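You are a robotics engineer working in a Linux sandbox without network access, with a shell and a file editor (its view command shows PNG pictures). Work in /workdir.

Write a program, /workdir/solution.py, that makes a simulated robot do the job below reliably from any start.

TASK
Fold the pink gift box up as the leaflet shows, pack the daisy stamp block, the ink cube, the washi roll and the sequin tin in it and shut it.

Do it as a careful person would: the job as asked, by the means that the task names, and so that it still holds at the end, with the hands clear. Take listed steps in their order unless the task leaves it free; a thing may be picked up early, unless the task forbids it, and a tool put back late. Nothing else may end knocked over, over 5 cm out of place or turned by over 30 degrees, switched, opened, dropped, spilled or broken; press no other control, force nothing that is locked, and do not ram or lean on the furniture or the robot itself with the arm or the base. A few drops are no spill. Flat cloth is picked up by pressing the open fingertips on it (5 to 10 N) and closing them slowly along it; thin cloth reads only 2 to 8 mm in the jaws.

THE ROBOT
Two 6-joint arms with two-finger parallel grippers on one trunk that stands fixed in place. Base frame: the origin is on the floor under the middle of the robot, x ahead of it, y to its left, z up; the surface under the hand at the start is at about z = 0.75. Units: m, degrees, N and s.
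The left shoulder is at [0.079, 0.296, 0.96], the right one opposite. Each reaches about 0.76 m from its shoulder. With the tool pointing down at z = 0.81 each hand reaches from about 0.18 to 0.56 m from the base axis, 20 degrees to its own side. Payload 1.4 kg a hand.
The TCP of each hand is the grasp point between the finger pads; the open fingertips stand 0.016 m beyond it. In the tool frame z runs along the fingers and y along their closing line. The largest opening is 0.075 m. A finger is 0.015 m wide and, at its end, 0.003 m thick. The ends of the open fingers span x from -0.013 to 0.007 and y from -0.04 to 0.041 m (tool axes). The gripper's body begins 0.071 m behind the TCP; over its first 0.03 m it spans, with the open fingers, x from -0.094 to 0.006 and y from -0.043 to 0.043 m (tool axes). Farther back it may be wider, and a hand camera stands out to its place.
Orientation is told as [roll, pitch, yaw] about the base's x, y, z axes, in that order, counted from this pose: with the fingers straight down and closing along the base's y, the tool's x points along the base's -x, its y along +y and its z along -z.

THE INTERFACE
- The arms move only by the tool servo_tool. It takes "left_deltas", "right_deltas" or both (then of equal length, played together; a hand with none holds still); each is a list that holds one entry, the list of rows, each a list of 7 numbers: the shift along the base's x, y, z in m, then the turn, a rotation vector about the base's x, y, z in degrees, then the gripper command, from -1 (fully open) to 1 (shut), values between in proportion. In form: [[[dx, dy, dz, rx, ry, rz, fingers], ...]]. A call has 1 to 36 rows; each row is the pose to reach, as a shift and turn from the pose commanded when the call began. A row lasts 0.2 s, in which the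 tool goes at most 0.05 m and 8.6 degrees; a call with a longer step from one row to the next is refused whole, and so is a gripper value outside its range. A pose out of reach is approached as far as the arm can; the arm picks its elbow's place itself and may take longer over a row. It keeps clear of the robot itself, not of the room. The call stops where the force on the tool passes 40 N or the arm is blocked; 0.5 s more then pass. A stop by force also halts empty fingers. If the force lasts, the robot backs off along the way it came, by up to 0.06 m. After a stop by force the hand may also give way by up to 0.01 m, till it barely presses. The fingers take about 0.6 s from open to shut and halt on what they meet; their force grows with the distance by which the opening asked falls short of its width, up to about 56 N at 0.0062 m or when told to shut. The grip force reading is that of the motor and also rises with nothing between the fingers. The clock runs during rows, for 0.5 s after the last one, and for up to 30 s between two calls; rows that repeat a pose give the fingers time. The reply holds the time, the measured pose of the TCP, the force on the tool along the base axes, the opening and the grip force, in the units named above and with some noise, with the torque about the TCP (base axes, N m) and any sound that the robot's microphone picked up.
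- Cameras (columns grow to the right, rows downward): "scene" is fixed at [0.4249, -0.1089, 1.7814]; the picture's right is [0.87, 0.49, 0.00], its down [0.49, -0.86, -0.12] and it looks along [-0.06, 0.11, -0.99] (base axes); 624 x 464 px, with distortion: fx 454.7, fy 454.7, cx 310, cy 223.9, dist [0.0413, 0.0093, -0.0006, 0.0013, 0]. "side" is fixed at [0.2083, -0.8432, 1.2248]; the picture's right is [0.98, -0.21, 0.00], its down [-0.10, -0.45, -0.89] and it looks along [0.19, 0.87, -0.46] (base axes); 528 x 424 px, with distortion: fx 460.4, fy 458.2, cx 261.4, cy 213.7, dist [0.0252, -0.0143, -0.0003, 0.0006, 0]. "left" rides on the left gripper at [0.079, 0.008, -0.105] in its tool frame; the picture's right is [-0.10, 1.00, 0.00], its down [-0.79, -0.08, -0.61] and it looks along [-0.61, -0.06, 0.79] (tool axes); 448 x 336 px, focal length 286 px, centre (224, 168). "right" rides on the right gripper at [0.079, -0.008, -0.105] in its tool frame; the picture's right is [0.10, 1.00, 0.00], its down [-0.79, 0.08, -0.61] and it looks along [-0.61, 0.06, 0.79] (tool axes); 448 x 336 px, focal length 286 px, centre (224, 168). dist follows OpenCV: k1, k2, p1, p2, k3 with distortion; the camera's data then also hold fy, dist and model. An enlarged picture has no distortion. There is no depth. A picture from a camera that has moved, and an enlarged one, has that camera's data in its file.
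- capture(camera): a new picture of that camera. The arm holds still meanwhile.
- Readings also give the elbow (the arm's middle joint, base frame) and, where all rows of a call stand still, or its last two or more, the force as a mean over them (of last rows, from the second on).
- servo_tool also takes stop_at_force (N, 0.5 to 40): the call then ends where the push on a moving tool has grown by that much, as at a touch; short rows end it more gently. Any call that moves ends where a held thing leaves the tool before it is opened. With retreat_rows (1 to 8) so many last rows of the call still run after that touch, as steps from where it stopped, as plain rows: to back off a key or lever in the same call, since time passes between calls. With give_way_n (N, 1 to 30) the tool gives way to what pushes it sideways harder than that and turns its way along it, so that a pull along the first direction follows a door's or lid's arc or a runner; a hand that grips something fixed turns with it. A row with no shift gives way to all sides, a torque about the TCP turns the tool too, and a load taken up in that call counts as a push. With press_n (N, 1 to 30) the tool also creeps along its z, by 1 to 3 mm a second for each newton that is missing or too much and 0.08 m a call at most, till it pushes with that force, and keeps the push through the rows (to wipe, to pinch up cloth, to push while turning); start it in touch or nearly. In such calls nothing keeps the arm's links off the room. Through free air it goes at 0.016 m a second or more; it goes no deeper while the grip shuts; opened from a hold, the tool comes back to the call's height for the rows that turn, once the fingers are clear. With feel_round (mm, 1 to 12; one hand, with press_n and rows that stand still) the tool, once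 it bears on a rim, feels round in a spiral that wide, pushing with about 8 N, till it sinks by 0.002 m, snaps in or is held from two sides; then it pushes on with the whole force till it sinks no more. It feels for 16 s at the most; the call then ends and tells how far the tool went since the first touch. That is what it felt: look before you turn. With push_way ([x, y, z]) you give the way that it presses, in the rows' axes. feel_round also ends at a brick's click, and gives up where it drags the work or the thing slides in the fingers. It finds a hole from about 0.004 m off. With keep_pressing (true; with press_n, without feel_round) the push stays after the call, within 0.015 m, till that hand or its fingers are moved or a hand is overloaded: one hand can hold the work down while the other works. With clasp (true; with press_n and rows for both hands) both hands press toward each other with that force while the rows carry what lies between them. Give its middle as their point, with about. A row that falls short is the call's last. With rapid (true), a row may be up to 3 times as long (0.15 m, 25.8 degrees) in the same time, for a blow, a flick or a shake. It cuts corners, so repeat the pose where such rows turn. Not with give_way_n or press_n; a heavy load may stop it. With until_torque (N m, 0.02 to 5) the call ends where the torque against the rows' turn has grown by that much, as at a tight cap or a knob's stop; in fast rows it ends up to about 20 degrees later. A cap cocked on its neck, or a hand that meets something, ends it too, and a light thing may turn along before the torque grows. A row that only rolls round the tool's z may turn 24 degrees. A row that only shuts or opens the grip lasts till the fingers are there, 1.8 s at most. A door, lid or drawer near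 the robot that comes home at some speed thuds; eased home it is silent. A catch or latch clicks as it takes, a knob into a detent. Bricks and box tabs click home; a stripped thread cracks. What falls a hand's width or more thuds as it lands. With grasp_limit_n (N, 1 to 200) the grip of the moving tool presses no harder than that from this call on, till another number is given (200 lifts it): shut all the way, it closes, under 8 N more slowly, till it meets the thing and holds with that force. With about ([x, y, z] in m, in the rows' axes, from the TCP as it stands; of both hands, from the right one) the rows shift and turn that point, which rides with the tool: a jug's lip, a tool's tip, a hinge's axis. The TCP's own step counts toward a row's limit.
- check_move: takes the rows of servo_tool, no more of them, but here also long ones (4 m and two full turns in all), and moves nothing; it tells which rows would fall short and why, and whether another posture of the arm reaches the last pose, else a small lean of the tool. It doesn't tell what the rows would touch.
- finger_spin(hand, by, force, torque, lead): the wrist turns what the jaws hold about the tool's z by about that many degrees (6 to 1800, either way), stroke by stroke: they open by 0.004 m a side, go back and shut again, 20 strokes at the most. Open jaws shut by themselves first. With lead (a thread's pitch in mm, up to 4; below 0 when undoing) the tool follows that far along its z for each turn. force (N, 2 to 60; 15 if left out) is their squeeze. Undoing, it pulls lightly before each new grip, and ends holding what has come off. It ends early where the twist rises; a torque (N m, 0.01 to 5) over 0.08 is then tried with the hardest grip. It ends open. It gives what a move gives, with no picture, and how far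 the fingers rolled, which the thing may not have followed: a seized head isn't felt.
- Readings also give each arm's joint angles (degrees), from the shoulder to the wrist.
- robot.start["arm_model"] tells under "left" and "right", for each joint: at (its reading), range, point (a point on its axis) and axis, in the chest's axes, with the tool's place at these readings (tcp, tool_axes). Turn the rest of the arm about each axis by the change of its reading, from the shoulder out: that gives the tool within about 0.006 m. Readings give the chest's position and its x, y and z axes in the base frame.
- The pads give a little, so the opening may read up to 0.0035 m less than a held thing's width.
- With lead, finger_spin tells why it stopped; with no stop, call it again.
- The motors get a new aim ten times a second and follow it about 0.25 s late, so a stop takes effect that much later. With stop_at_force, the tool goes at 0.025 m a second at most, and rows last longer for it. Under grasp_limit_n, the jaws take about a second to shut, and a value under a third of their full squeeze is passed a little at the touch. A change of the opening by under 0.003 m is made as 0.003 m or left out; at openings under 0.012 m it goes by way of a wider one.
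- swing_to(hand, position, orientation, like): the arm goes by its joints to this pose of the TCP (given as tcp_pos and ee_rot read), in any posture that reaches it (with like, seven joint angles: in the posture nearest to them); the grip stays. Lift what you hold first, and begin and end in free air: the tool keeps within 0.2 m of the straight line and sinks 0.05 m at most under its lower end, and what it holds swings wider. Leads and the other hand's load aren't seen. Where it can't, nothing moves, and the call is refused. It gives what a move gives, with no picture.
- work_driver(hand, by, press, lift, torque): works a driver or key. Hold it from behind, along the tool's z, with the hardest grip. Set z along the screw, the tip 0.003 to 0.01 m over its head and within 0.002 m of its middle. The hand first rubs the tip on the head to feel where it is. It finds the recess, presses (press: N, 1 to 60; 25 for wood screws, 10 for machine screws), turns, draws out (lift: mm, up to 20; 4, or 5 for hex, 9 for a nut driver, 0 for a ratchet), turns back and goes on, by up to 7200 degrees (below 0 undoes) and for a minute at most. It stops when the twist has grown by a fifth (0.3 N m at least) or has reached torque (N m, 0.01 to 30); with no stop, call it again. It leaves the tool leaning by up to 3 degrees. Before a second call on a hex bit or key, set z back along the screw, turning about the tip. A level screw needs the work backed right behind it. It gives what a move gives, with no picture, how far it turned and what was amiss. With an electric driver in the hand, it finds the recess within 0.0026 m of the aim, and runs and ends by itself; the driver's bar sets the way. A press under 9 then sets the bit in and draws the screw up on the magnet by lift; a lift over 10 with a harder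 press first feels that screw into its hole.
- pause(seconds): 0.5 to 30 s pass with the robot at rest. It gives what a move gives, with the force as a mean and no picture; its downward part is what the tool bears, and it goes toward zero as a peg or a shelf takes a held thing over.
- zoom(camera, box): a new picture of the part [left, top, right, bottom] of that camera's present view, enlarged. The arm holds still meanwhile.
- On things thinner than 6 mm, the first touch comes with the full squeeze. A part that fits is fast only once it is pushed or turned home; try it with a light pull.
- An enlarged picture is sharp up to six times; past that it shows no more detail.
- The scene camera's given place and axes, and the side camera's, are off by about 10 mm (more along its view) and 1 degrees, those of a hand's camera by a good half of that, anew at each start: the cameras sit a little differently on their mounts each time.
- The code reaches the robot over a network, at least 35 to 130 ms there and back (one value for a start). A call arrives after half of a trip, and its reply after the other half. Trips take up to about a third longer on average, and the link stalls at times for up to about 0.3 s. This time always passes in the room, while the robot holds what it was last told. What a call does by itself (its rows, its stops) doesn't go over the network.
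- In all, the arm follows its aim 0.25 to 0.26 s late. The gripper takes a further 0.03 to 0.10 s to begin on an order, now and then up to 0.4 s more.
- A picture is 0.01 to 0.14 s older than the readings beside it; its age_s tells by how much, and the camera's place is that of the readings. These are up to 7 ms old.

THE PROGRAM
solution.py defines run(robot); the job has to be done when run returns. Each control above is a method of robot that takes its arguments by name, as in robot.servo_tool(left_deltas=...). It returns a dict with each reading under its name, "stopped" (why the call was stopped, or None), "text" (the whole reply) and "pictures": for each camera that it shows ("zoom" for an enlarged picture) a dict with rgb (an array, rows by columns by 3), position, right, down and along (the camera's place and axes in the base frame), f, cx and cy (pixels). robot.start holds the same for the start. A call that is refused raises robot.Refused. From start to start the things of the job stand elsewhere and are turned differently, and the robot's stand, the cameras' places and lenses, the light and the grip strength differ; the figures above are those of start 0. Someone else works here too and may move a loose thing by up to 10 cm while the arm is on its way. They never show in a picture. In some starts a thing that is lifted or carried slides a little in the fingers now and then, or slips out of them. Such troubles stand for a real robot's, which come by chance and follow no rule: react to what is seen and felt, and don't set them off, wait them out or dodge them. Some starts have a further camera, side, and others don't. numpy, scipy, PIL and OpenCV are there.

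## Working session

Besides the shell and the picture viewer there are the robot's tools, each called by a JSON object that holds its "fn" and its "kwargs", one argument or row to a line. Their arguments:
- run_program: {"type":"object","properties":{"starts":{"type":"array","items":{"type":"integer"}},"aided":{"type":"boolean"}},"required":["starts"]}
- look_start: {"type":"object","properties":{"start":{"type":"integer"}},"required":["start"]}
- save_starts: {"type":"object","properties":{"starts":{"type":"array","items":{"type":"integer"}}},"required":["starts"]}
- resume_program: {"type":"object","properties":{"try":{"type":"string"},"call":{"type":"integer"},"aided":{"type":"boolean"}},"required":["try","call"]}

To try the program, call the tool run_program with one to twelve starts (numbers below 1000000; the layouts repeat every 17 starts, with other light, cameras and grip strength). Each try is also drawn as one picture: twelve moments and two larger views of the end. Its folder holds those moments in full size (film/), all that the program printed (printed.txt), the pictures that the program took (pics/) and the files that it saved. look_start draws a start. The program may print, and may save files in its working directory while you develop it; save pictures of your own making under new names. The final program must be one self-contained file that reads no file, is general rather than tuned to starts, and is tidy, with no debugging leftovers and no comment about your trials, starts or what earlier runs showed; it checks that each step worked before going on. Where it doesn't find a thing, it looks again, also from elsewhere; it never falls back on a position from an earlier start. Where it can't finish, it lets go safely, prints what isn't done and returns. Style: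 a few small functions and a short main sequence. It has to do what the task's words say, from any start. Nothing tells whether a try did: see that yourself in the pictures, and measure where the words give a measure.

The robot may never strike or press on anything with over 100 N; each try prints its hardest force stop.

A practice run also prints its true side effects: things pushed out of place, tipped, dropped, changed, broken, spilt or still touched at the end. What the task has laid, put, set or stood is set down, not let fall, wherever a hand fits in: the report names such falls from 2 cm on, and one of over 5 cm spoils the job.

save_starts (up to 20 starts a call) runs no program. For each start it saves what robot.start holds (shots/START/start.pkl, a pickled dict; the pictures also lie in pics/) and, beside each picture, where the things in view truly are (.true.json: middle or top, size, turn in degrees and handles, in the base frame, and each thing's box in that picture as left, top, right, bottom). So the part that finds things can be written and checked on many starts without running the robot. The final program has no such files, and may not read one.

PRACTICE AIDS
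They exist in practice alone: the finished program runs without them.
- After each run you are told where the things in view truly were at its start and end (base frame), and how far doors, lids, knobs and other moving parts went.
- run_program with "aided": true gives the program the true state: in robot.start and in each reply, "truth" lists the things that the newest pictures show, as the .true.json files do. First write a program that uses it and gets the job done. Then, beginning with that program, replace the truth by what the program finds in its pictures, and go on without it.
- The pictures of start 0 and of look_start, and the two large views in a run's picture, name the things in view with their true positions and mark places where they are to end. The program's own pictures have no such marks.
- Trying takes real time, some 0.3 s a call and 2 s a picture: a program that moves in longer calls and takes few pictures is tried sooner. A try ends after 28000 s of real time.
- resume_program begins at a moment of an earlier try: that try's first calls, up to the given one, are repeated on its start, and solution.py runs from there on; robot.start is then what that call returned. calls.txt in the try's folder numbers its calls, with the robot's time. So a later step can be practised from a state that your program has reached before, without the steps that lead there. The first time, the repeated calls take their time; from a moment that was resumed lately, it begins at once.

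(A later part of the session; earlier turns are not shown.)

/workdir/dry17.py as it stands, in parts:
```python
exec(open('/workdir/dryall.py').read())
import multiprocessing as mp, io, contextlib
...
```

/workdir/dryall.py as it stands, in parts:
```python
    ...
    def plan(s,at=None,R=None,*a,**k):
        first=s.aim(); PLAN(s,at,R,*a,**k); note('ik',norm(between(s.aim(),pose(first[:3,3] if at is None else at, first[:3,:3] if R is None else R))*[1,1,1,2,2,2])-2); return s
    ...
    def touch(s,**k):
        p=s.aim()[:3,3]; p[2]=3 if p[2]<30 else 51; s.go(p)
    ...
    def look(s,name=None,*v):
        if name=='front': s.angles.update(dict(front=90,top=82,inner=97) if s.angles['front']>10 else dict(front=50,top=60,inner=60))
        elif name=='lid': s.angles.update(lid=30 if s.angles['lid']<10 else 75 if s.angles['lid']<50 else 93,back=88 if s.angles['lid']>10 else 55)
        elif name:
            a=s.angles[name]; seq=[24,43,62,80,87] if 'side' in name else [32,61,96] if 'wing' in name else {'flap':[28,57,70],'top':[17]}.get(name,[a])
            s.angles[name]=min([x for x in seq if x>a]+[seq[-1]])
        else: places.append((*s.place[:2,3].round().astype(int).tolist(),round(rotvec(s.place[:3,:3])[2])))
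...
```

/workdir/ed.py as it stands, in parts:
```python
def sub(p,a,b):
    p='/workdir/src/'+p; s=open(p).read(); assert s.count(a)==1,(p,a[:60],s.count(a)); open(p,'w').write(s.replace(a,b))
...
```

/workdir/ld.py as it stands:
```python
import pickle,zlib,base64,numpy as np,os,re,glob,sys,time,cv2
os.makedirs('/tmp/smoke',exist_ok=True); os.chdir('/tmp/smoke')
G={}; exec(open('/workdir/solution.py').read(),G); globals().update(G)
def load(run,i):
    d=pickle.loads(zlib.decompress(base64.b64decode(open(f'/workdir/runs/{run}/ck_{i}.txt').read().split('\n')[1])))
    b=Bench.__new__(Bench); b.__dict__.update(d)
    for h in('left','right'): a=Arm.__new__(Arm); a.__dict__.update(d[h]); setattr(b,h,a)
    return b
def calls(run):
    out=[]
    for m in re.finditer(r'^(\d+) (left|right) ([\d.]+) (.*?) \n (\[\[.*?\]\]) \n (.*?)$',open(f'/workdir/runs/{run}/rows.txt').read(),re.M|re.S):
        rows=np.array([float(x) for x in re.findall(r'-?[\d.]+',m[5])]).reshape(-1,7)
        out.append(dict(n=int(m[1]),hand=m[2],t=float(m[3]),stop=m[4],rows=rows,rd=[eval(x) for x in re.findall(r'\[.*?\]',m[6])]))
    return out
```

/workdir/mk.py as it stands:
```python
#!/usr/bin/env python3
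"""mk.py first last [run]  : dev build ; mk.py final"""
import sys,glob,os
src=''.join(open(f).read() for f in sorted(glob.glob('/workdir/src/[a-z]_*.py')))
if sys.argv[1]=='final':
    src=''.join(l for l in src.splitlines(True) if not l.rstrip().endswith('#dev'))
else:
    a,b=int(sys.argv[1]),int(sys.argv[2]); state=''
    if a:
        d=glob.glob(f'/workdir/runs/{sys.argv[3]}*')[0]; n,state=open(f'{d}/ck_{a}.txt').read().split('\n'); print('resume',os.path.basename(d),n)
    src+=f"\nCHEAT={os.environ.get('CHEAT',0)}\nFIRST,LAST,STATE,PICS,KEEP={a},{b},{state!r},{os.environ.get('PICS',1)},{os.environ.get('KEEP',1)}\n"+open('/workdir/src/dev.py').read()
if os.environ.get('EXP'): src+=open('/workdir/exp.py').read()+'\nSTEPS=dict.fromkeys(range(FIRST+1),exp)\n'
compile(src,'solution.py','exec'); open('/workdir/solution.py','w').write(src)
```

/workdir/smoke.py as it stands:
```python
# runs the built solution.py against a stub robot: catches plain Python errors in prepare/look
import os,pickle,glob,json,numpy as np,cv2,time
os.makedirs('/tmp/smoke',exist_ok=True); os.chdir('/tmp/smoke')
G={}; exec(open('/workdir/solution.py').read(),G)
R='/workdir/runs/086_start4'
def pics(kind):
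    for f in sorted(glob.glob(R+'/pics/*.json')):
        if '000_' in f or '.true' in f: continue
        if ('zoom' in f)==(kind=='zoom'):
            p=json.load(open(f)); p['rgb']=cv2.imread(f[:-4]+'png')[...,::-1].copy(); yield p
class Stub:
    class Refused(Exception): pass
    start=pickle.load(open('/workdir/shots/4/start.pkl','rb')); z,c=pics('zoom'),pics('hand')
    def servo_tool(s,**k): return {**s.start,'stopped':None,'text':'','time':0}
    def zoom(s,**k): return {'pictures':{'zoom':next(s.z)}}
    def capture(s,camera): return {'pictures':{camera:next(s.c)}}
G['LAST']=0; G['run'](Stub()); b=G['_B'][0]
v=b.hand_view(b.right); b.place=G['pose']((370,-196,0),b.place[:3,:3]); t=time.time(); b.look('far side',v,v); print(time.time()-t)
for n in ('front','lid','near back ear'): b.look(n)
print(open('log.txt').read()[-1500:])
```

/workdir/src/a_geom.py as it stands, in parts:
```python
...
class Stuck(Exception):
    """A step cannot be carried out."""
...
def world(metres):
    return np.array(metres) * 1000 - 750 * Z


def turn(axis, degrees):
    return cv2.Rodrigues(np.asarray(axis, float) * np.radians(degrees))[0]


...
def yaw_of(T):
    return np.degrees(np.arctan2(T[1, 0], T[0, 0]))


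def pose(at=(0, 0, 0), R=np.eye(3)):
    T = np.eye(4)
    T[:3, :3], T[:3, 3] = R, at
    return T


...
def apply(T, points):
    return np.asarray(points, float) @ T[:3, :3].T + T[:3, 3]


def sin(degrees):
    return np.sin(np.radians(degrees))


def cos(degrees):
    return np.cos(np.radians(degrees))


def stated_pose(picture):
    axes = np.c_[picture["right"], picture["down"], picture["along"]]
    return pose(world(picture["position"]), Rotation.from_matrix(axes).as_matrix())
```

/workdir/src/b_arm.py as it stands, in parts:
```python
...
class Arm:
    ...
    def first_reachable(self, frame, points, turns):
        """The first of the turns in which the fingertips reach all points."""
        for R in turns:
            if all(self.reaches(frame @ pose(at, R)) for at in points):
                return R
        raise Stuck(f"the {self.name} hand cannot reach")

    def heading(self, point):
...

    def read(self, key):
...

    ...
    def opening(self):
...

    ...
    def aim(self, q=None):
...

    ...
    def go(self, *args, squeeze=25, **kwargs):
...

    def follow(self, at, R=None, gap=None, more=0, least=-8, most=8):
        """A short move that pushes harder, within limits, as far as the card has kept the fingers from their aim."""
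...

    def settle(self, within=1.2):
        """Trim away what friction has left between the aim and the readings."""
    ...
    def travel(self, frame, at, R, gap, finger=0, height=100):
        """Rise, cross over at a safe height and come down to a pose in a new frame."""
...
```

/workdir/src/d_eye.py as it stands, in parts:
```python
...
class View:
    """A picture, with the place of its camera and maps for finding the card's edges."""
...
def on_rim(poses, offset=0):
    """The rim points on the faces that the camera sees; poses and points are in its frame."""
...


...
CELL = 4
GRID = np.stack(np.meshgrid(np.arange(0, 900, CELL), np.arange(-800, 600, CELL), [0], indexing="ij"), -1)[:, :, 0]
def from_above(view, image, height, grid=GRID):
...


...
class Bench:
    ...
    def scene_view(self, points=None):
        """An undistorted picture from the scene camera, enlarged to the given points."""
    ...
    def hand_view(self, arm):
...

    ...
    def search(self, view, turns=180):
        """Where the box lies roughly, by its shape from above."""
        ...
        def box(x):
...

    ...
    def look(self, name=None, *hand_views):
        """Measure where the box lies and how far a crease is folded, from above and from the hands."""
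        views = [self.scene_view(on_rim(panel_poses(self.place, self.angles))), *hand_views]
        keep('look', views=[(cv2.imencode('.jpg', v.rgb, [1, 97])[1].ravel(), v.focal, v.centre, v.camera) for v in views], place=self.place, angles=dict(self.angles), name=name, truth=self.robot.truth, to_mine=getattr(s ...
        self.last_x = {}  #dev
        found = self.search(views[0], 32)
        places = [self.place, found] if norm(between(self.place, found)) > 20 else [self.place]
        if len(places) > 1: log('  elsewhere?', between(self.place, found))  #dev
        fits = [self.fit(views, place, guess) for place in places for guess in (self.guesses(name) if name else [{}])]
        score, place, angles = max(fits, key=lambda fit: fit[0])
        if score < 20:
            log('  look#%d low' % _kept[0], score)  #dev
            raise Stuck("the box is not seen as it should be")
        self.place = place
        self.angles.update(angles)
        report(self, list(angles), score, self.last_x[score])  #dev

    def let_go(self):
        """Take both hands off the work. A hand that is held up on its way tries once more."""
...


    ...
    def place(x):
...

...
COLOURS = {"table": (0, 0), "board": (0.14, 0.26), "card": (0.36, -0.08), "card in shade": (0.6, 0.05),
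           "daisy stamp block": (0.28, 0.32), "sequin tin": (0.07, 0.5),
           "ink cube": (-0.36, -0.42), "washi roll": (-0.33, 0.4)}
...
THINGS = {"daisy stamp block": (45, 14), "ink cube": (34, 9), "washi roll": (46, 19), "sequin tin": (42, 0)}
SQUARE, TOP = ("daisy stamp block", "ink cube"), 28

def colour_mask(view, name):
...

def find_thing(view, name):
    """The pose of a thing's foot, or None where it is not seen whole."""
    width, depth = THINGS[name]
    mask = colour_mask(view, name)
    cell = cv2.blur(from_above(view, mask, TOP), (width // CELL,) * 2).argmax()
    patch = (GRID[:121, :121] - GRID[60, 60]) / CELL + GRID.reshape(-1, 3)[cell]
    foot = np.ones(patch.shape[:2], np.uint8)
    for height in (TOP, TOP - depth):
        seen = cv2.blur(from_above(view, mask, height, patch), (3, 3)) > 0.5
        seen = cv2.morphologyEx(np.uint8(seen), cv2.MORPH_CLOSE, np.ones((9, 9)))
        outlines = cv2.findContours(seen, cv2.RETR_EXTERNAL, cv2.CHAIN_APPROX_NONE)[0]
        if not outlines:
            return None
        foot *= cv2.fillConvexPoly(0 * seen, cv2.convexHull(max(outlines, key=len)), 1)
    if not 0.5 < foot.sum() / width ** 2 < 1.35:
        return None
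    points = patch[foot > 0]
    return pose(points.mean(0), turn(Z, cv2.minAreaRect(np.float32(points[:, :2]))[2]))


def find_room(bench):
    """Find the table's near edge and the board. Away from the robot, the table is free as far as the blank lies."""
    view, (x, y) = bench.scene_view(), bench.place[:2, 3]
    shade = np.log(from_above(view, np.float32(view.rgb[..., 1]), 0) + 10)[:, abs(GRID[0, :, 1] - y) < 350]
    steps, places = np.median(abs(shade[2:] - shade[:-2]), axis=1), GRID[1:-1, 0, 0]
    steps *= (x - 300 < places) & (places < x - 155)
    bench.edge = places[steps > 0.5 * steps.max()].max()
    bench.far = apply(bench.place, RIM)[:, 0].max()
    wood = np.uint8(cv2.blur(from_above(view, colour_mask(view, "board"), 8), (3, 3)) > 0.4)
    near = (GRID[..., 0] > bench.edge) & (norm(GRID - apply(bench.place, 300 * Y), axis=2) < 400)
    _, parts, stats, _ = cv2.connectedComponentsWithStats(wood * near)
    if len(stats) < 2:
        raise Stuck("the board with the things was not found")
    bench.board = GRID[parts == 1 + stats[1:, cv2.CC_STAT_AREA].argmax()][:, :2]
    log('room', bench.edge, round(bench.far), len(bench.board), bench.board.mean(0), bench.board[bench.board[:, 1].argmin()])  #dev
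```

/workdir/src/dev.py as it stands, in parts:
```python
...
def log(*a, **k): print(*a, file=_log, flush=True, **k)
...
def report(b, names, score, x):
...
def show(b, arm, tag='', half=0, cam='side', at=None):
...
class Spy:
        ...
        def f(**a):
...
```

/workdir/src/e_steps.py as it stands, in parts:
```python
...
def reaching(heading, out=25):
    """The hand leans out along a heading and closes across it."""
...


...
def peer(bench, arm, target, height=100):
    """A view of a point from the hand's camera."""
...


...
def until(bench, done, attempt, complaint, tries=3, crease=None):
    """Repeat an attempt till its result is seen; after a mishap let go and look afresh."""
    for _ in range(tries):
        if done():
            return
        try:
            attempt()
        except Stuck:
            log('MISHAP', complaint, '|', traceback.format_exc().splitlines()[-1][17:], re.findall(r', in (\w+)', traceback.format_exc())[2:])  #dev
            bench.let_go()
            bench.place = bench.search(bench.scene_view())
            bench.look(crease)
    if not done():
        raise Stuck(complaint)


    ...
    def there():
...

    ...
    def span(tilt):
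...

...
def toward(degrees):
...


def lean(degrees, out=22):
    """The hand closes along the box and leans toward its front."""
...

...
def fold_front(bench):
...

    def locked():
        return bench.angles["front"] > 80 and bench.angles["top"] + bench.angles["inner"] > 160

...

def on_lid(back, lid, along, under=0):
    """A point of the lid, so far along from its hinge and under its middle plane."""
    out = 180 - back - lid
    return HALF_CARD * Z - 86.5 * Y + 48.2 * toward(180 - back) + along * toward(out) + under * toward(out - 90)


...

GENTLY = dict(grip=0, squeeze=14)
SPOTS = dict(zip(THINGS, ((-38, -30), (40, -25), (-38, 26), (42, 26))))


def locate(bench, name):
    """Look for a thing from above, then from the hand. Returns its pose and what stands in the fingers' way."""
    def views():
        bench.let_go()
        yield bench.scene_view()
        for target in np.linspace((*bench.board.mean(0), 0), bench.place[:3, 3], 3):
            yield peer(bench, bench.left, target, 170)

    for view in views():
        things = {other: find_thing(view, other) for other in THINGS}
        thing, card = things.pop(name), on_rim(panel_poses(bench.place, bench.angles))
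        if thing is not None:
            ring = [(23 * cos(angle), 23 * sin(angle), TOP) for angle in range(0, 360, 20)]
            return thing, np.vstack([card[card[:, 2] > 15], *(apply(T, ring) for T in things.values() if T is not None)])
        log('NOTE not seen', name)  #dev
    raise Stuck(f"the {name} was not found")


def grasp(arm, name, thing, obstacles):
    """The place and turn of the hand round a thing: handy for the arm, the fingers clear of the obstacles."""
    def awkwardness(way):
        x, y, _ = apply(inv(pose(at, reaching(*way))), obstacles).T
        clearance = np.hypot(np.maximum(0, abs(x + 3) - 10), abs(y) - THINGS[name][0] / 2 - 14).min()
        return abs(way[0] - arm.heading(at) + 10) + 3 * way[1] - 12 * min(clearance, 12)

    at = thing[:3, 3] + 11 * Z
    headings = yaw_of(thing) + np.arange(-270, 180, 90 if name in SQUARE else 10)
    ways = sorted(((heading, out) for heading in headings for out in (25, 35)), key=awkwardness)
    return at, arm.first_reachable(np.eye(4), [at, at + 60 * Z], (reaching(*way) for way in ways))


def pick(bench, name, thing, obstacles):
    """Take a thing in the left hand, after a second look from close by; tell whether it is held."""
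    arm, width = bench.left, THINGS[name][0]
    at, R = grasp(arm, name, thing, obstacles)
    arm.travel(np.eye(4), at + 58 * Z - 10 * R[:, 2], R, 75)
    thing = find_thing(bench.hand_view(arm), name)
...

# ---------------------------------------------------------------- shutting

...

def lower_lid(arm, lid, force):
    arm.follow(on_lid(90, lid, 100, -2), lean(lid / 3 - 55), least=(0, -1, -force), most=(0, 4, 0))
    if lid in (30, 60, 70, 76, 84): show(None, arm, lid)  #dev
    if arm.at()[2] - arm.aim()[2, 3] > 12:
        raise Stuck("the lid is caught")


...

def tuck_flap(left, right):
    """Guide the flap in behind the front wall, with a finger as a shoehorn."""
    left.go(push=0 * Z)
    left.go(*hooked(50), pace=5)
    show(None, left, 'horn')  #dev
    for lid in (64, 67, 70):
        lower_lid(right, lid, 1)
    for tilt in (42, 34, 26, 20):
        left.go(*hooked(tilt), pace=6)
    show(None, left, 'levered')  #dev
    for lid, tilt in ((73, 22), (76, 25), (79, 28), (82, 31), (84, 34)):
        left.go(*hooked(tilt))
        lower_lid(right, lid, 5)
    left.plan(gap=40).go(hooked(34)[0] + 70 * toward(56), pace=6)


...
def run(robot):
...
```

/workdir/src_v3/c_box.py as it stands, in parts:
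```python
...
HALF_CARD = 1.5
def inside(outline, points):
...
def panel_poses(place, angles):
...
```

```bash
cd /workdir && cat > pk.py <<'E'
exec(open('/workdir/ld.py').read())
import json
def pic(f):
    p=json.load(open(f)); p['rgb']=cv2.imread(f[:-4]+'png')[...,::-1].copy(); return p
def packed_views(run):
    b=load(run,7)
    fs=sorted(glob.glob(f'/workdir/runs/{run}/pics/*_zoom.json')); ff=[json.load(open(f))['f'] for f in fs]; f0=min(ff)
    ks=[i for i,f in enumerate(ff) if f<f0*1.01 and int(os.path.basename(fs[i])[:3])<b.robot[0]+ (75 if run.endswith('6') else 200)]
    return b,[View(p,b.scene_fix@stated_pose(p)) for p in (pic(fs[ks[-1]]),pic(fs[ks[-1]+1]))]
E
python3 - <<'E'
exec(open('/workdir/pk.py').read())
pal=np.array([(200,200,200),(160,120,60),(255,120,160),(150,50,80),(255,0,0),(255,255,0),(0,0,255),(0,200,0)],np.uint8)
rows=[]
for s in (0,6,8):
    b,vs=packed_views(f'093_start{s}'); v=vs[0]
    lab=sum(colour_mask(v,n)*i for i,n in enumerate(COLOURS)).astype(int)
    rows.append(np.vstack([v.rgb,pal[lab]]))
    print(s,[(n[:4],find_thing(v,n) is not None,find_thing(vs[1],n) is not None) for n in THINGS])
cv2.imwrite('/tmp/m0.png',np.hstack(rows)[...,::-1])
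E
```

```text
0 [('dais', True, False), ('ink ', True, True), ('wash', True, True), ('sequ', False, True)]
6 [('dais', False, False), ('ink ', False, False), ('wash', True, True), ('sequ', False, True)]
8 [('dais', False, True), ('ink ', True, True), ('wash', True, True), ('sequ', True, True)]
```

View /tmp/m0.png

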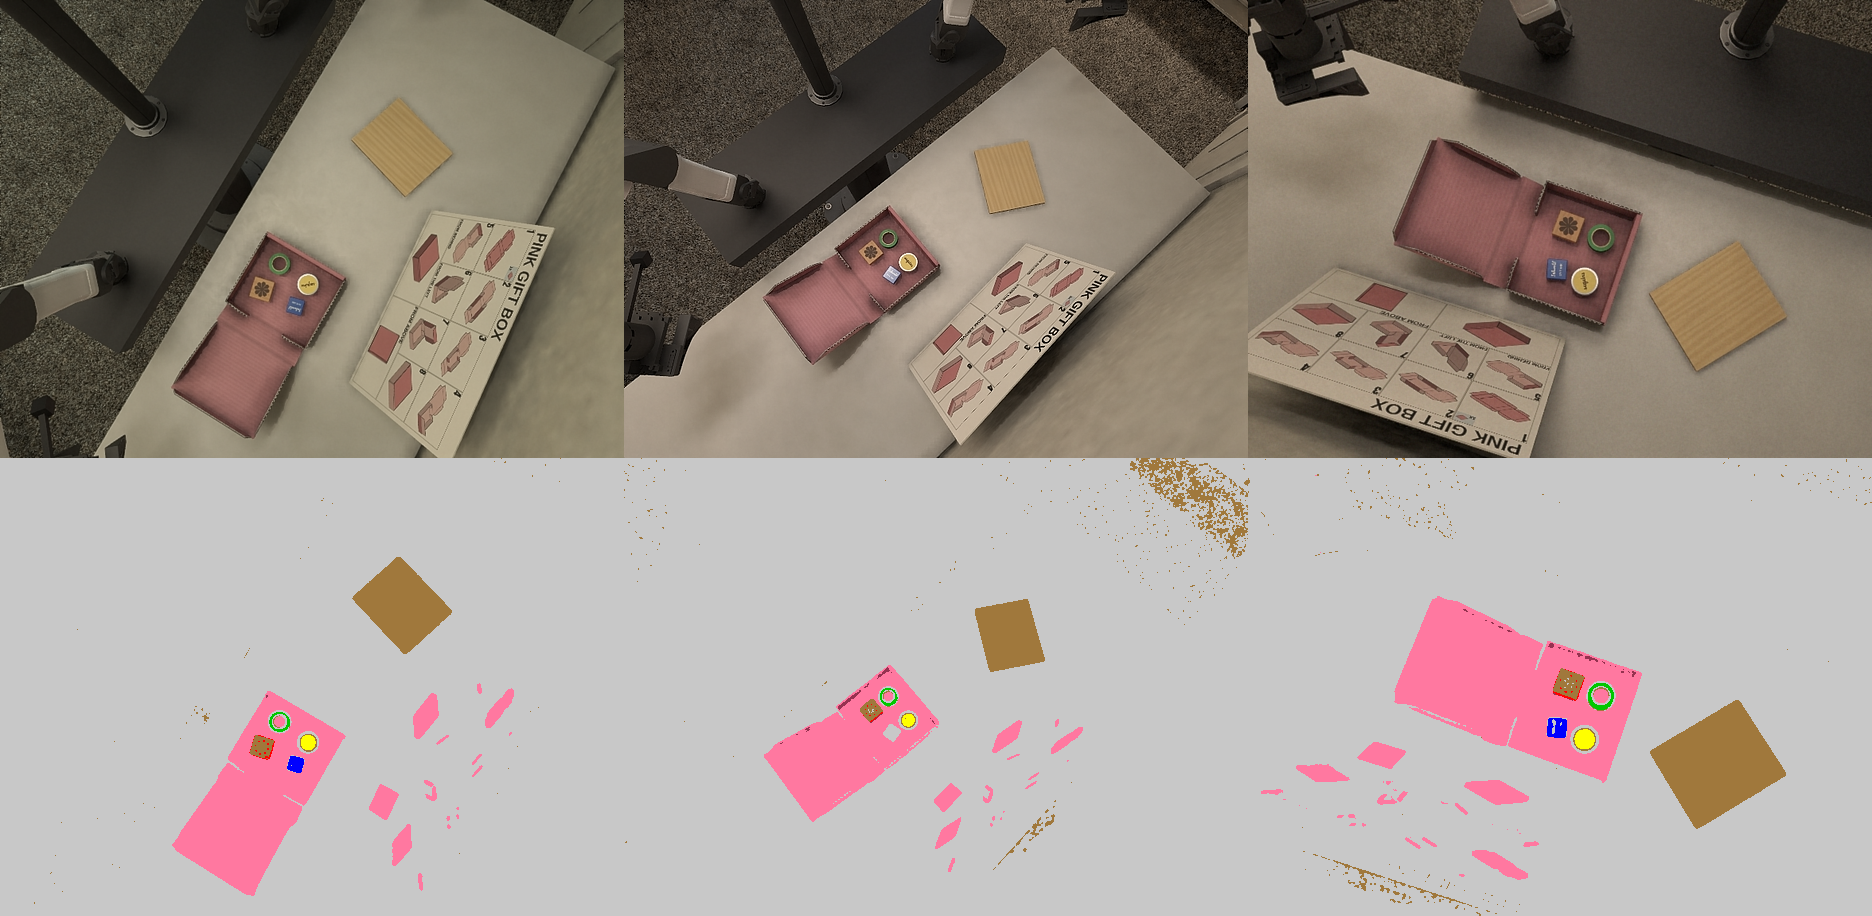

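```bash
cd /workdir && cp -r src src_v4 && python3 - <<'E'
exec(open('/workdir/ed.py').read())
span('e_steps.py','GENTLY = dict','# ---------------------------------------------------------------- shutting','''GENTLY = dict(grip=0, squeeze=14)
SPOTS = dict(zip(THINGS, ((-38, -38), (42, -34), (-38, 20), (42, 20))))
FLOOR = GRID[:41, :36] - GRID[20, 17]


def cargo(bench):
    """The places on the box's floor that something covers."""
    bench.let_go()
    view = bench.look()
    pink = from_above(view, view.pink, 20, apply(bench.place, FLOOR))
    return FLOOR[cv2.medianBlur(np.uint8(pink < np.median(pink) / 2), 3) > 0][:, :2]


def free_spot(wish, covered):
    """A place near the one wished for that keeps clear of the cargo, and of the walls where the flaps go in."""
    spots = np.mgrid[-50:51:2, -44:33:2].reshape(2, -1).T
    room = cdist(spots / (1.4, 1), covered / (1.4, 1)).min(1, initial=32)
    return spots[np.argmax(4 * room - norm(spots - wish, axis=1))]


def locate(bench, name):
    """Look for a thing from above, then from the hand. Returns its pose and what stands in the fingers' way."""
    def views():
        bench.let_go()
        yield bench.scene_view()
        for target in np.linspace((*bench.board.mean(0), 0), bench.place[:3, 3], 3):
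            yield peer(bench, bench.left, target, 170)

    for view in views():
        things = {other: find_thing(bench, view, other) for other in THINGS}
        thing, card = things.pop(name), on_rim(panel_poses(bench.place, bench.angles))
        if thing is not None:
            ring = [(23 * cos(angle), 23 * sin(angle), HEIGHT) for angle in range(0, 360, 20)]
            others = [apply(T, ring) for T in things.values() if T is not None]
            return thing, np.vstack([card[card[:, 2] > 15], *others])
        log('NOTE not seen', name)  #dev
    raise Stuck(f"the {name} was not found")


def grasp(arm, name, thing, obstacles):
    """The place and turn of the hand round a thing: handy for the arm, the fingers clear of the obstacles."""
    def awkwardness(way):
        x, y, _ = apply(inv(pose(at, reaching(*way))), obstacles).T
        clearance = np.hypot(np.maximum(0, abs(x + 3) - 10), abs(y) - THINGS[name][0] / 2 - 14).min()
        return abs(way[0] - arm.heading(at) + 10) + 3 * way[1] - 12 * min(clearance, 12)

    at = thing[:3, 3] + 2 * Z
    headings = yaw_of(thing) + np.arange(-270, 180, 90 if name in SQUARE else 10)
    ways = sorted(((heading, out) for heading in headings for out in (25, 35)), key=awkwardness)
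    return at, arm.first_reachable(np.eye(4), [at, at + 60 * Z], (reaching(*way) for way in ways))


def pick(bench, name):
    """Take a thing in the left hand, looking again on the way and once it is held."""
    arm, width = bench.left, THINGS[name][0]
    thing, obstacles = locate(bench, name)
    at, R = grasp(arm, name, thing, obstacles)
    arm.travel(np.eye(4), at + 58 * Z - 10 * R[:, 2], R, 75)
    thing = find_thing(bench, bench.hand_view(arm), name)
    log(name, at, thing is not None and thing[:3, 3], [(apply(bench.to_mine, world(t['centre'])), t['tilt']) for t in bench.robot.truth if t['name'] == name])  #dev
    if thing is None or norm(thing[:3, 3] - at) > 25:
        raise Stuck(f"the {name} has been moved")
    at, R = grasp(arm, name, thing, obstacles)
    arm.plan(at + 45 * Z, R, min(75, width + 28)).go(at, pace=8)
    if arm.at()[2] > at[2] + 10:
        raise Stuck(f"a finger came down on the {name}")
    arm.go(gap=width, rows=3, **GENTLY)
    thing = find_thing(bench, bench.hand_view(arm), name)
    show(bench, arm, 'took %s' % (thing is not None and (thing[:3, 3] - at).round()))  #dev
    if abs(arm.opening() - width) > 8 or thing is not None and norm(thing[:3, 3] - at) > 12:
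        raise Stuck(f"the {name} is not held well")


def put(bench, spot):
    """Carry what is held low over the table and the front wall, and set it down in the box."""
    def move(at, R=None, **how):
        arm.go(at, R, **how, **GENTLY)
        if arm.opening() < 15:
            raise Stuck("the thing has slipped out")

    arm = bench.left
    R = arm.first_reachable(bench.place, [(*spot, 7), (*spot, 66)],
                            (reaching(heading, out) for out in (25, 31, 37) for heading in (-90, -75, -60)))
    arm.frame = bench.place
    x, y, _ = arm.aim()[:3, 3]
    low = np.interp(y, (140, 180), (66, 42))
    try:
        move((x, y, low))
        move((x + (spot[0] - x) * (y > 180), min(y, 180), low), R if y > 180 else None, pace=18)
        move((arm.aim()[0, 3], min(y, 140), 66), pace=18)
        move((*spot, 66), R, pace=18)
        move((*spot, 16), pace=18)
    except Stuck:
        if arm.opening() > 15:
            arm.touch(**GENTLY)
        raise
    move((*spot, 5), push=-Z, pace=4)
    show(None, arm, 'down')  #dev
    arm.plan(gap=arm.opening() + 12, push=0 * Z, rows=3).go((*spot, 80))


def pack(bench, name):
    """Go on till a thing has been set down in the box and is seen there."""
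    def added():
        return (len(cargo(bench)) - len(before)) * CELL ** 2 > 400

    before = cargo(bench)
    log('cargo', len(before) * 16, before.min(0, initial=99), before.max(0, initial=-99))  #dev
    for _ in range(6):
        try:  #dev
            pick(bench, name); put(bench, free_spot(SPOTS[name], before))  #dev
            if added(): return  #dev
        except Stuck as e: log('NOTE', e)  #dev
        continue  #dev
        with suppress(Stuck):
            pick(bench, name)
            put(bench, free_spot(SPOTS[name], before))
            if added():
                return
    if not added():
        raise Stuck(f"the {name} is not in the box")


def pack_things(bench):
    for name in THINGS:
        pack(bench, name)


''')
span('d_eye.py','def find_thing','def find_room','''def find_thing(bench, view, name):
    """The pose of a thing's foot, or None where it is not seen whole."""
    width, depth = THINGS[name]
    mask = colour_mask(view, name)
    cell = cv2.blur(from_above(view, mask, BOARD + HEIGHT), (width // CELL,) * 2).argmax()
    patch = (GRID[:121, :121] - GRID[60, 60]) / CELL + GRID.reshape(-1, 3)[cell]
    patch[..., 2] = BOARD if inside(cv2.convexHull(bench.board)[:, 0], patch[60])[60] else HALF_CARD
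    foot = np.ones(patch.shape[:2], np.uint8)
    for height in (HEIGHT, HEIGHT - depth):
        seen = cv2.blur(from_above(view, mask, height, patch), (3, 3)) > 0.5
        seen = cv2.morphologyEx(np.uint8(seen), cv2.MORPH_CLOSE, np.ones((9, 9)))
        outlines = cv2.findContours(seen, cv2.RETR_EXTERNAL, cv2.CHAIN_APPROX_NONE)[0]
        if not outlines:
            return None
        foot *= cv2.fillConvexPoly(0 * seen, cv2.convexHull(max(outlines, key=len)), 1)
    if not 0.45 < foot.sum() / width ** 2 < 1.35:
        return None
    points = patch[foot > 0]
    return pose(points.mean(0), turn(Z, cv2.minAreaRect(np.float32(points[:, :2]))[2]))


''')
sub('d_eye.py','SQUARE, TOP = ("daisy stamp block", "ink cube"), 28','SQUARE = "daisy stamp block", "ink cube"\nBOARD, HEIGHT = 9, 19  # how high the board and the things are')
sub('d_eye.py','''        report(self, list(angles), score, self.last_x[score])  #dev
''','''        report(self, list(angles), score, self.last_x[score])  #dev
        return views[0]
''')
sub('e_steps.py','bench.place = bench.search(bench.scene_view())\n            bench.look(crease)','bench.place = bench.search(bench.scene_view(), 32)\n            bench.look(crease)')
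span('e_steps.py','    def locked():','def on_lid','''    until(bench, lambda: bench.angles["front"] > 80, attempt, "the front wall did not lock", 4, "front")
    bench.angles.update(top=82, inner=97)


''')
span('e_steps.py','def lower_lid','def tuck_flap','''def behind_lid(back, lid):
    """Where the fingers push the lid. They slide down it as it goes over, which keeps the box from tipping."""
    return on_lid(back, lid, np.interp(back + lid, (34, 90, 120), (150, 126, 100)), -2)


def lower_lid(arm, lid, force):
    arm.follow(behind_lid(90, lid), lean(lid / 3 - 55), least=(0, -1, -force), most=(0, 4, 0))
    if lid in (12, 30, 60, 70, 76, 84): show(None, arm, lid)  #dev
    if arm.at()[2] - arm.aim()[2, 3] > 12:
        raise Stuck("the lid is caught")


def swing_lid_over(bench):
    """The left hand holds the front wall down while the right one pushes the lid up and over."""
    left, right, first, lid = bench.left, bench.right, bench.angles["back"], max(0, bench.angles["lid"])
    left.travel(bench.place, (0, 82, 62), lean(60), 42, -1)
    left.settle()
    left.touch()
    left.go(push=-20 * Z - Y)
    show(bench, left, 'hold')  #dev
    if left.at()[2] < 44:
        raise Stuck("the finger has slipped off the front wall")
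    right.travel(bench.place, on_lid(first, lid, 190 - lid, -20 - lid / 2), lean(lid / 3 - 55), 0, 1, height=230)
    right.plan(on_lid(first, lid, 150 - lid, -8))
    for back in np.linspace(first, 90, 7):
        right.plan(behind_lid(back, lid), push=toward(90 - back - lid))
    right.go(push=1.6 * Y - 0.6 * Z)
    for angle in np.arange(60, lid, -6)[::-1]:
        lower_lid(right, angle, 7)


''')
E
./mk.py 0 7; cat dryall.py | head -70; python3 - <<'E'
exec(open('/workdir/pk.py').read())
for s in (0,1,2,5,6,8):
    b,vs=packed_views(f'093_start{s}'); b.let_go=lambda:0; b.look=lambda:vs[1]
    c=cargo(b); m=np.zeros((41,36),np.uint8); m[(c[:,0]+80)//4,(c[:,1]+68)//4]=1
    print(s,len(c)*16,cv2.connectedComponentsWithStats(m)[2][1:,4]*16, free_spot(SPOTS['washi roll'],c[(c[:,1]<4)]), [None if (T:=find_thing(b,vs[0],n)) is None else T[2,3] for n in THINGS])
print(free_spot((-38,-38),c[:0]))
E
```

```text
exec(open('/workdir/off.py').read())
import sys, traceback
EDGES={8:150,3:350,**dict.fromkeys((0,1,2,6,7,9,15),200),**dict.fromkeys((4,10,12,13),250),**dict.fromkeys((5,11,14,16),300)}
def hand_points(gap):
    P=[]
    for s in (1,-1):
        for h,t in ((0,2.5),(26,7),(50,15),(75,22)):
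            P+=[(x,s*(gap/2+t),16-h) for x in (6.5,-5.5-0.87*h)]
        P+=[(x,s*43,16-h) for x in (6,-97) for h in (78,103)]+[(x,s*35,16-h) for x in (-10,-80) for h in (150,200)]
        P+=[(x,s*20,16-h) for x in (70,100) for h in (108,157)]
    return np.array(P)
def dry_layout(i,steps=None,edge=None,verbose=False):
    r=Fake(i); b=Bench(r); t=truth(i); bx=t['pink gift box']
    b.place=pose(world(bx['centre'])*[1,1,0],turn(Z,bx['yaw']-180)); b.edge=EDGES[i]; b.far=apply(b.place,RIM)[:,0].max()
    c=np.mean([world(t[n]['centre']) for n in THINGS],0); yaw=t['daisy stamp block']['yaw']-4
    b.board=apply(pose(c,turn(Z,yaw)),[(x,y,0) for x in range(-75,76,5) for y in range(-90,91,5)])[:,:2]
    class R:
        def pause(s,**k): pass
    b.robot=R(); notes={}
    def where():
        return '/'.join(f.name for f in traceback.extract_stack() if f.name in 'drag carry stroke lay_over sweep_ear hold raise_front raise_front_again swing_lid_over roll_over click_tabs peer pick'.split() or f.name in [s.__name__ for s in STEPS.values()])+':'+cur[0]
    cur=['']
    def note(kind,v):
        if v>0: k=(where(),kind); notes[k]=max(notes.get(k,0),round(v))
    def queue(s,q,grip=None):
        QUEUE(s,q,grip); H=hand_points(s.gap); C=apply(s.rows[-1][0],HAND); P=apply(s.true_tool(q),H)
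        note('platform',np.minimum(184-C[:,0],260-C[:,2]).max())
        note('leaflet',(P[:,0]-0.75*P[:,2]-(b.far+3)).max())
        if 'pack' not in where(): note('board',np.minimum(8-cdist(P[:,:2],b.board).min(1),12-P[:,2]).max())
        if 'pack' not in where(): note('things',np.minimum(36-cdist(P[:,:2],[world(t[n]['centre'])[:2] for n in THINGS]).min(1),33-P[:,2]).max())
        lead=s.friction()*s.way+s.load()*(1/STIFFNESS+FLEX); note('limit',np.maximum(q+lead-s.high,s.low-q-lead).max()-2)
    def plan(s,at=None,R=None,*a,**k):
        first=s.aim(); PLAN(s,at,R,*a,**k); note('ik',norm(between(s.aim(),pose(first[:3,3] if at is None else at, first[:3,:3] if R is None else R))*[1,1,1,2,2,2])-2); return s
    def play(s,*a,**k): s.rows=[]
    def touch(s,**k):
        p=s.aim()[:3,3]; p[2]=3 if p[2]<30 else 51; s.go(p)
    Arm.queue,Arm.plan,Arm.play,Arm.touch=queue,plan,play,touch; Arm.joints=lambda s:s.q+FLEX*s.load(); Arm.opening=lambda s:s.gap
    def look(s,name=None,*v):
        if name=='front': s.angles.update(dict(front=90,top=82,inner=97) if s.angles['front']>10 else dict(front=50,top=60,inner=60))
        elif name=='lid': s.angles.update(lid=30 if s.angles['lid']<10 else 75 if s.angles['lid']<50 else 93,back=88 if s.angles['lid']>10 else 55)
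        elif name:
            a=s.angles[name]; seq=[24,43,62,80,87] if 'side' in name else [32,61,96] if 'wing' in name else {'flap':[28,57,70],'top':[17]}.get(name,[a])
            s.angles[name]=min([x for x in seq if x>a]+[seq[-1]])
        else: places.append((*s.place[:2,3].round().astype(int).tolist(),round(rotvec(s.place[:3,:3])[2])))
    Bench.look=look; places=[]; b.left.clicked=True
    G=globals(); thing=lambda name: pose(world(t[name]['centre'])*[1,1,0],turn(Z,t[name]['yaw']))
    done=[]
    def put_(b,spot): done.append(cur[0]); return ORIG['put'](b,spot)
    G['put']=put_
    G['locate']=lambda b,name: (b.let_go(),(b.place if name in done else thing(name),np.vstack([apply(thing(n),[(23*cos(a),23*sin(a),28) for a in range(0,360,20)]) for n in THINGS if n!=name])))[1]; G['find_thing']=lambda v,name: thing(name); Bench.hand_view=lambda s,a:None
    for fn in ('fold_up','fold_ear','pack'):
        def wrap(b,name,*a,fn=fn,**k): cur[0]=name; ORIG[fn](b,name,*a,**k); cur[0]=''
        G[fn]=wrap
    b.left.park(); b.right.park()
    for st in list(STEPS.values())[1:]:
        try: st(b)
        except Stuck as e: notes[(st.__name__,cur[0],str(e))]=1
    print(i,'edge',b.edge,places); [print('     ',*k,v) for k,v in notes.items()]
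QUEUE,PLAN=Arm.queue,Arm.plan; ORIG={k:globals()[k] for k in ('fold_up','fold_ear','pack','put')}
0 6000 [1792 1408 1792 1008] [-38  28] [np.float64(1.5), np.float64(1.5), np.float64(1.5), np.float64(1.5)]
1 6096 [1872 1440 1776 1008] [-38  28] [np.float64(1.5), np.float64(1.5), np.float64(1.5), np.float64(1.5)]
2 5920 [1824 1408  992 1696] [-38  24] [np.float64(1.5), np.float64(1.5), np.float64(1.5), np.float64(1.5)]
5 5968 [1792 1376 2800] [-38  24] [np.float64(1.5), np.float64(1.5), np.float64(1.5), np.float64(1.5)]
6 5840 [1696 1424 1024 1696] [-38  28] [None, None, np.float64(1.5), np.float64(1.5)]
8 5888 [1872 1328 1040 1648] [-38  28] [None, np.float64(1.5), np.float64(1.5), np.float64(1.5)]
[-38 -38]
```

```bash
cd /workdir && python3 - <<'E'
exec(open('/workdir/ed.py').read())
span('e_steps.py','    def move(at, R=None','def pack(','''    arm = bench.left
    R = arm.first_reachable(bench.place, [(*spot, 7), (*spot, 66)],
                            (reaching(heading, out) for out in (25, 31, 37) for heading in (-90, -75, -60)))
    arm.frame = bench.place
    x, y, _ = arm.aim()[:3, 3]
    approach = [(x, y, 42), (spot[0], 180, 42), (spot[0], 140, 66)] if y > 180 else [(x, y, 66)]
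    for k, at in enumerate([*approach, (*spot, 66), (*spot, 16)]):
        try:
            arm.go(at, R if k else None, pace=18, **GENTLY)
        except Stuck:
            arm.touch(**GENTLY)
            raise
        if arm.opening() < 15:
            raise Stuck("the thing has slipped out")
    arm.go((*spot, 5), push=-Z, pace=4, **GENTLY)
    show(None, arm, 'down')  #dev
    arm.plan(gap=arm.opening() + 12, push=0 * Z, rows=3).go((*spot, 80))


''')
s=open('/workdir/dryall.py').read()
s=s.replace("*[1,1,0],turn(Z,t[name]['yaw']))","*[1,1,0]+9*Z,turn(Z,t[name]['yaw']))").replace("lambda v,name: thing(name)","lambda b,v,name: thing(name); G['cargo']=lambda b:(b.let_go(),np.array([np.add(SPOTS[n],(x,y+6)) for n in done for x in range(-20,21,4) for y in range(-20,21,4)]).reshape(-1,2))[1]")
open('/workdir/dryall.py','w').write(s)
E
./mk.py 0 7; python3 - < smoke.py | tail -5 | cut -c1-200; time python3 - < dry17.py
```

```text
  look#3 [ 370. -196.] -39.1 sc 569 off None fs -1(?) #cam 
  look#4 [ 372. -197.] -39.2 sc 228 off None front 1(?) top 1(?) inner 1(?) #cam 
  look#5 [ 374. -198.] -39.2 sc 160 off None lid 92(?) back 86(?) flap 86(?) #cam 
  look#6 [ 373. -197.] -39.1 sc 118 off None nbe 20(?) ns 1(?) #cam 

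0 
1 
2 
3 edge 350 [(450, -265, -21), (455, -255, -11), (400, -220, -11), (400, -220, -11), (400, -220, -11), (425, -150, 0), (450, -150, 0), (410, -150, 0)] stroke:far side ik 10; stroke:near side ik 4; lay_over:near side ik 4; stroke:far wing ik 5; carry:near wing ik 1; stroke:near wing ik 6; lay_over:near wing ik 5; pack_things:sequin tin ik 0
4 raise_front: things 1
5 
6 stroke:far side ik 0
7 
8 edge 150 [(353, -228, -1), (388, -250, -11), (388, -250, -11), (377, -255, -11), (377, -255, -11), (345, -230, -11), (345, -230, -11), (363, -150, 0), (379, -150, 0)] sweep_ear:far front ear leaflet 3
9 
10 
11 
12 
13 
14 
15 stroke:far side ik 4
16 
real	2m19.876s
user	4m21.652s
sys	0m3.128s
```

```bash
cd /workdir; ./mk.py 0 7; df -h . | tail -1
```

```text
/dev/vda        252G  3.5G   78G   5% /
```

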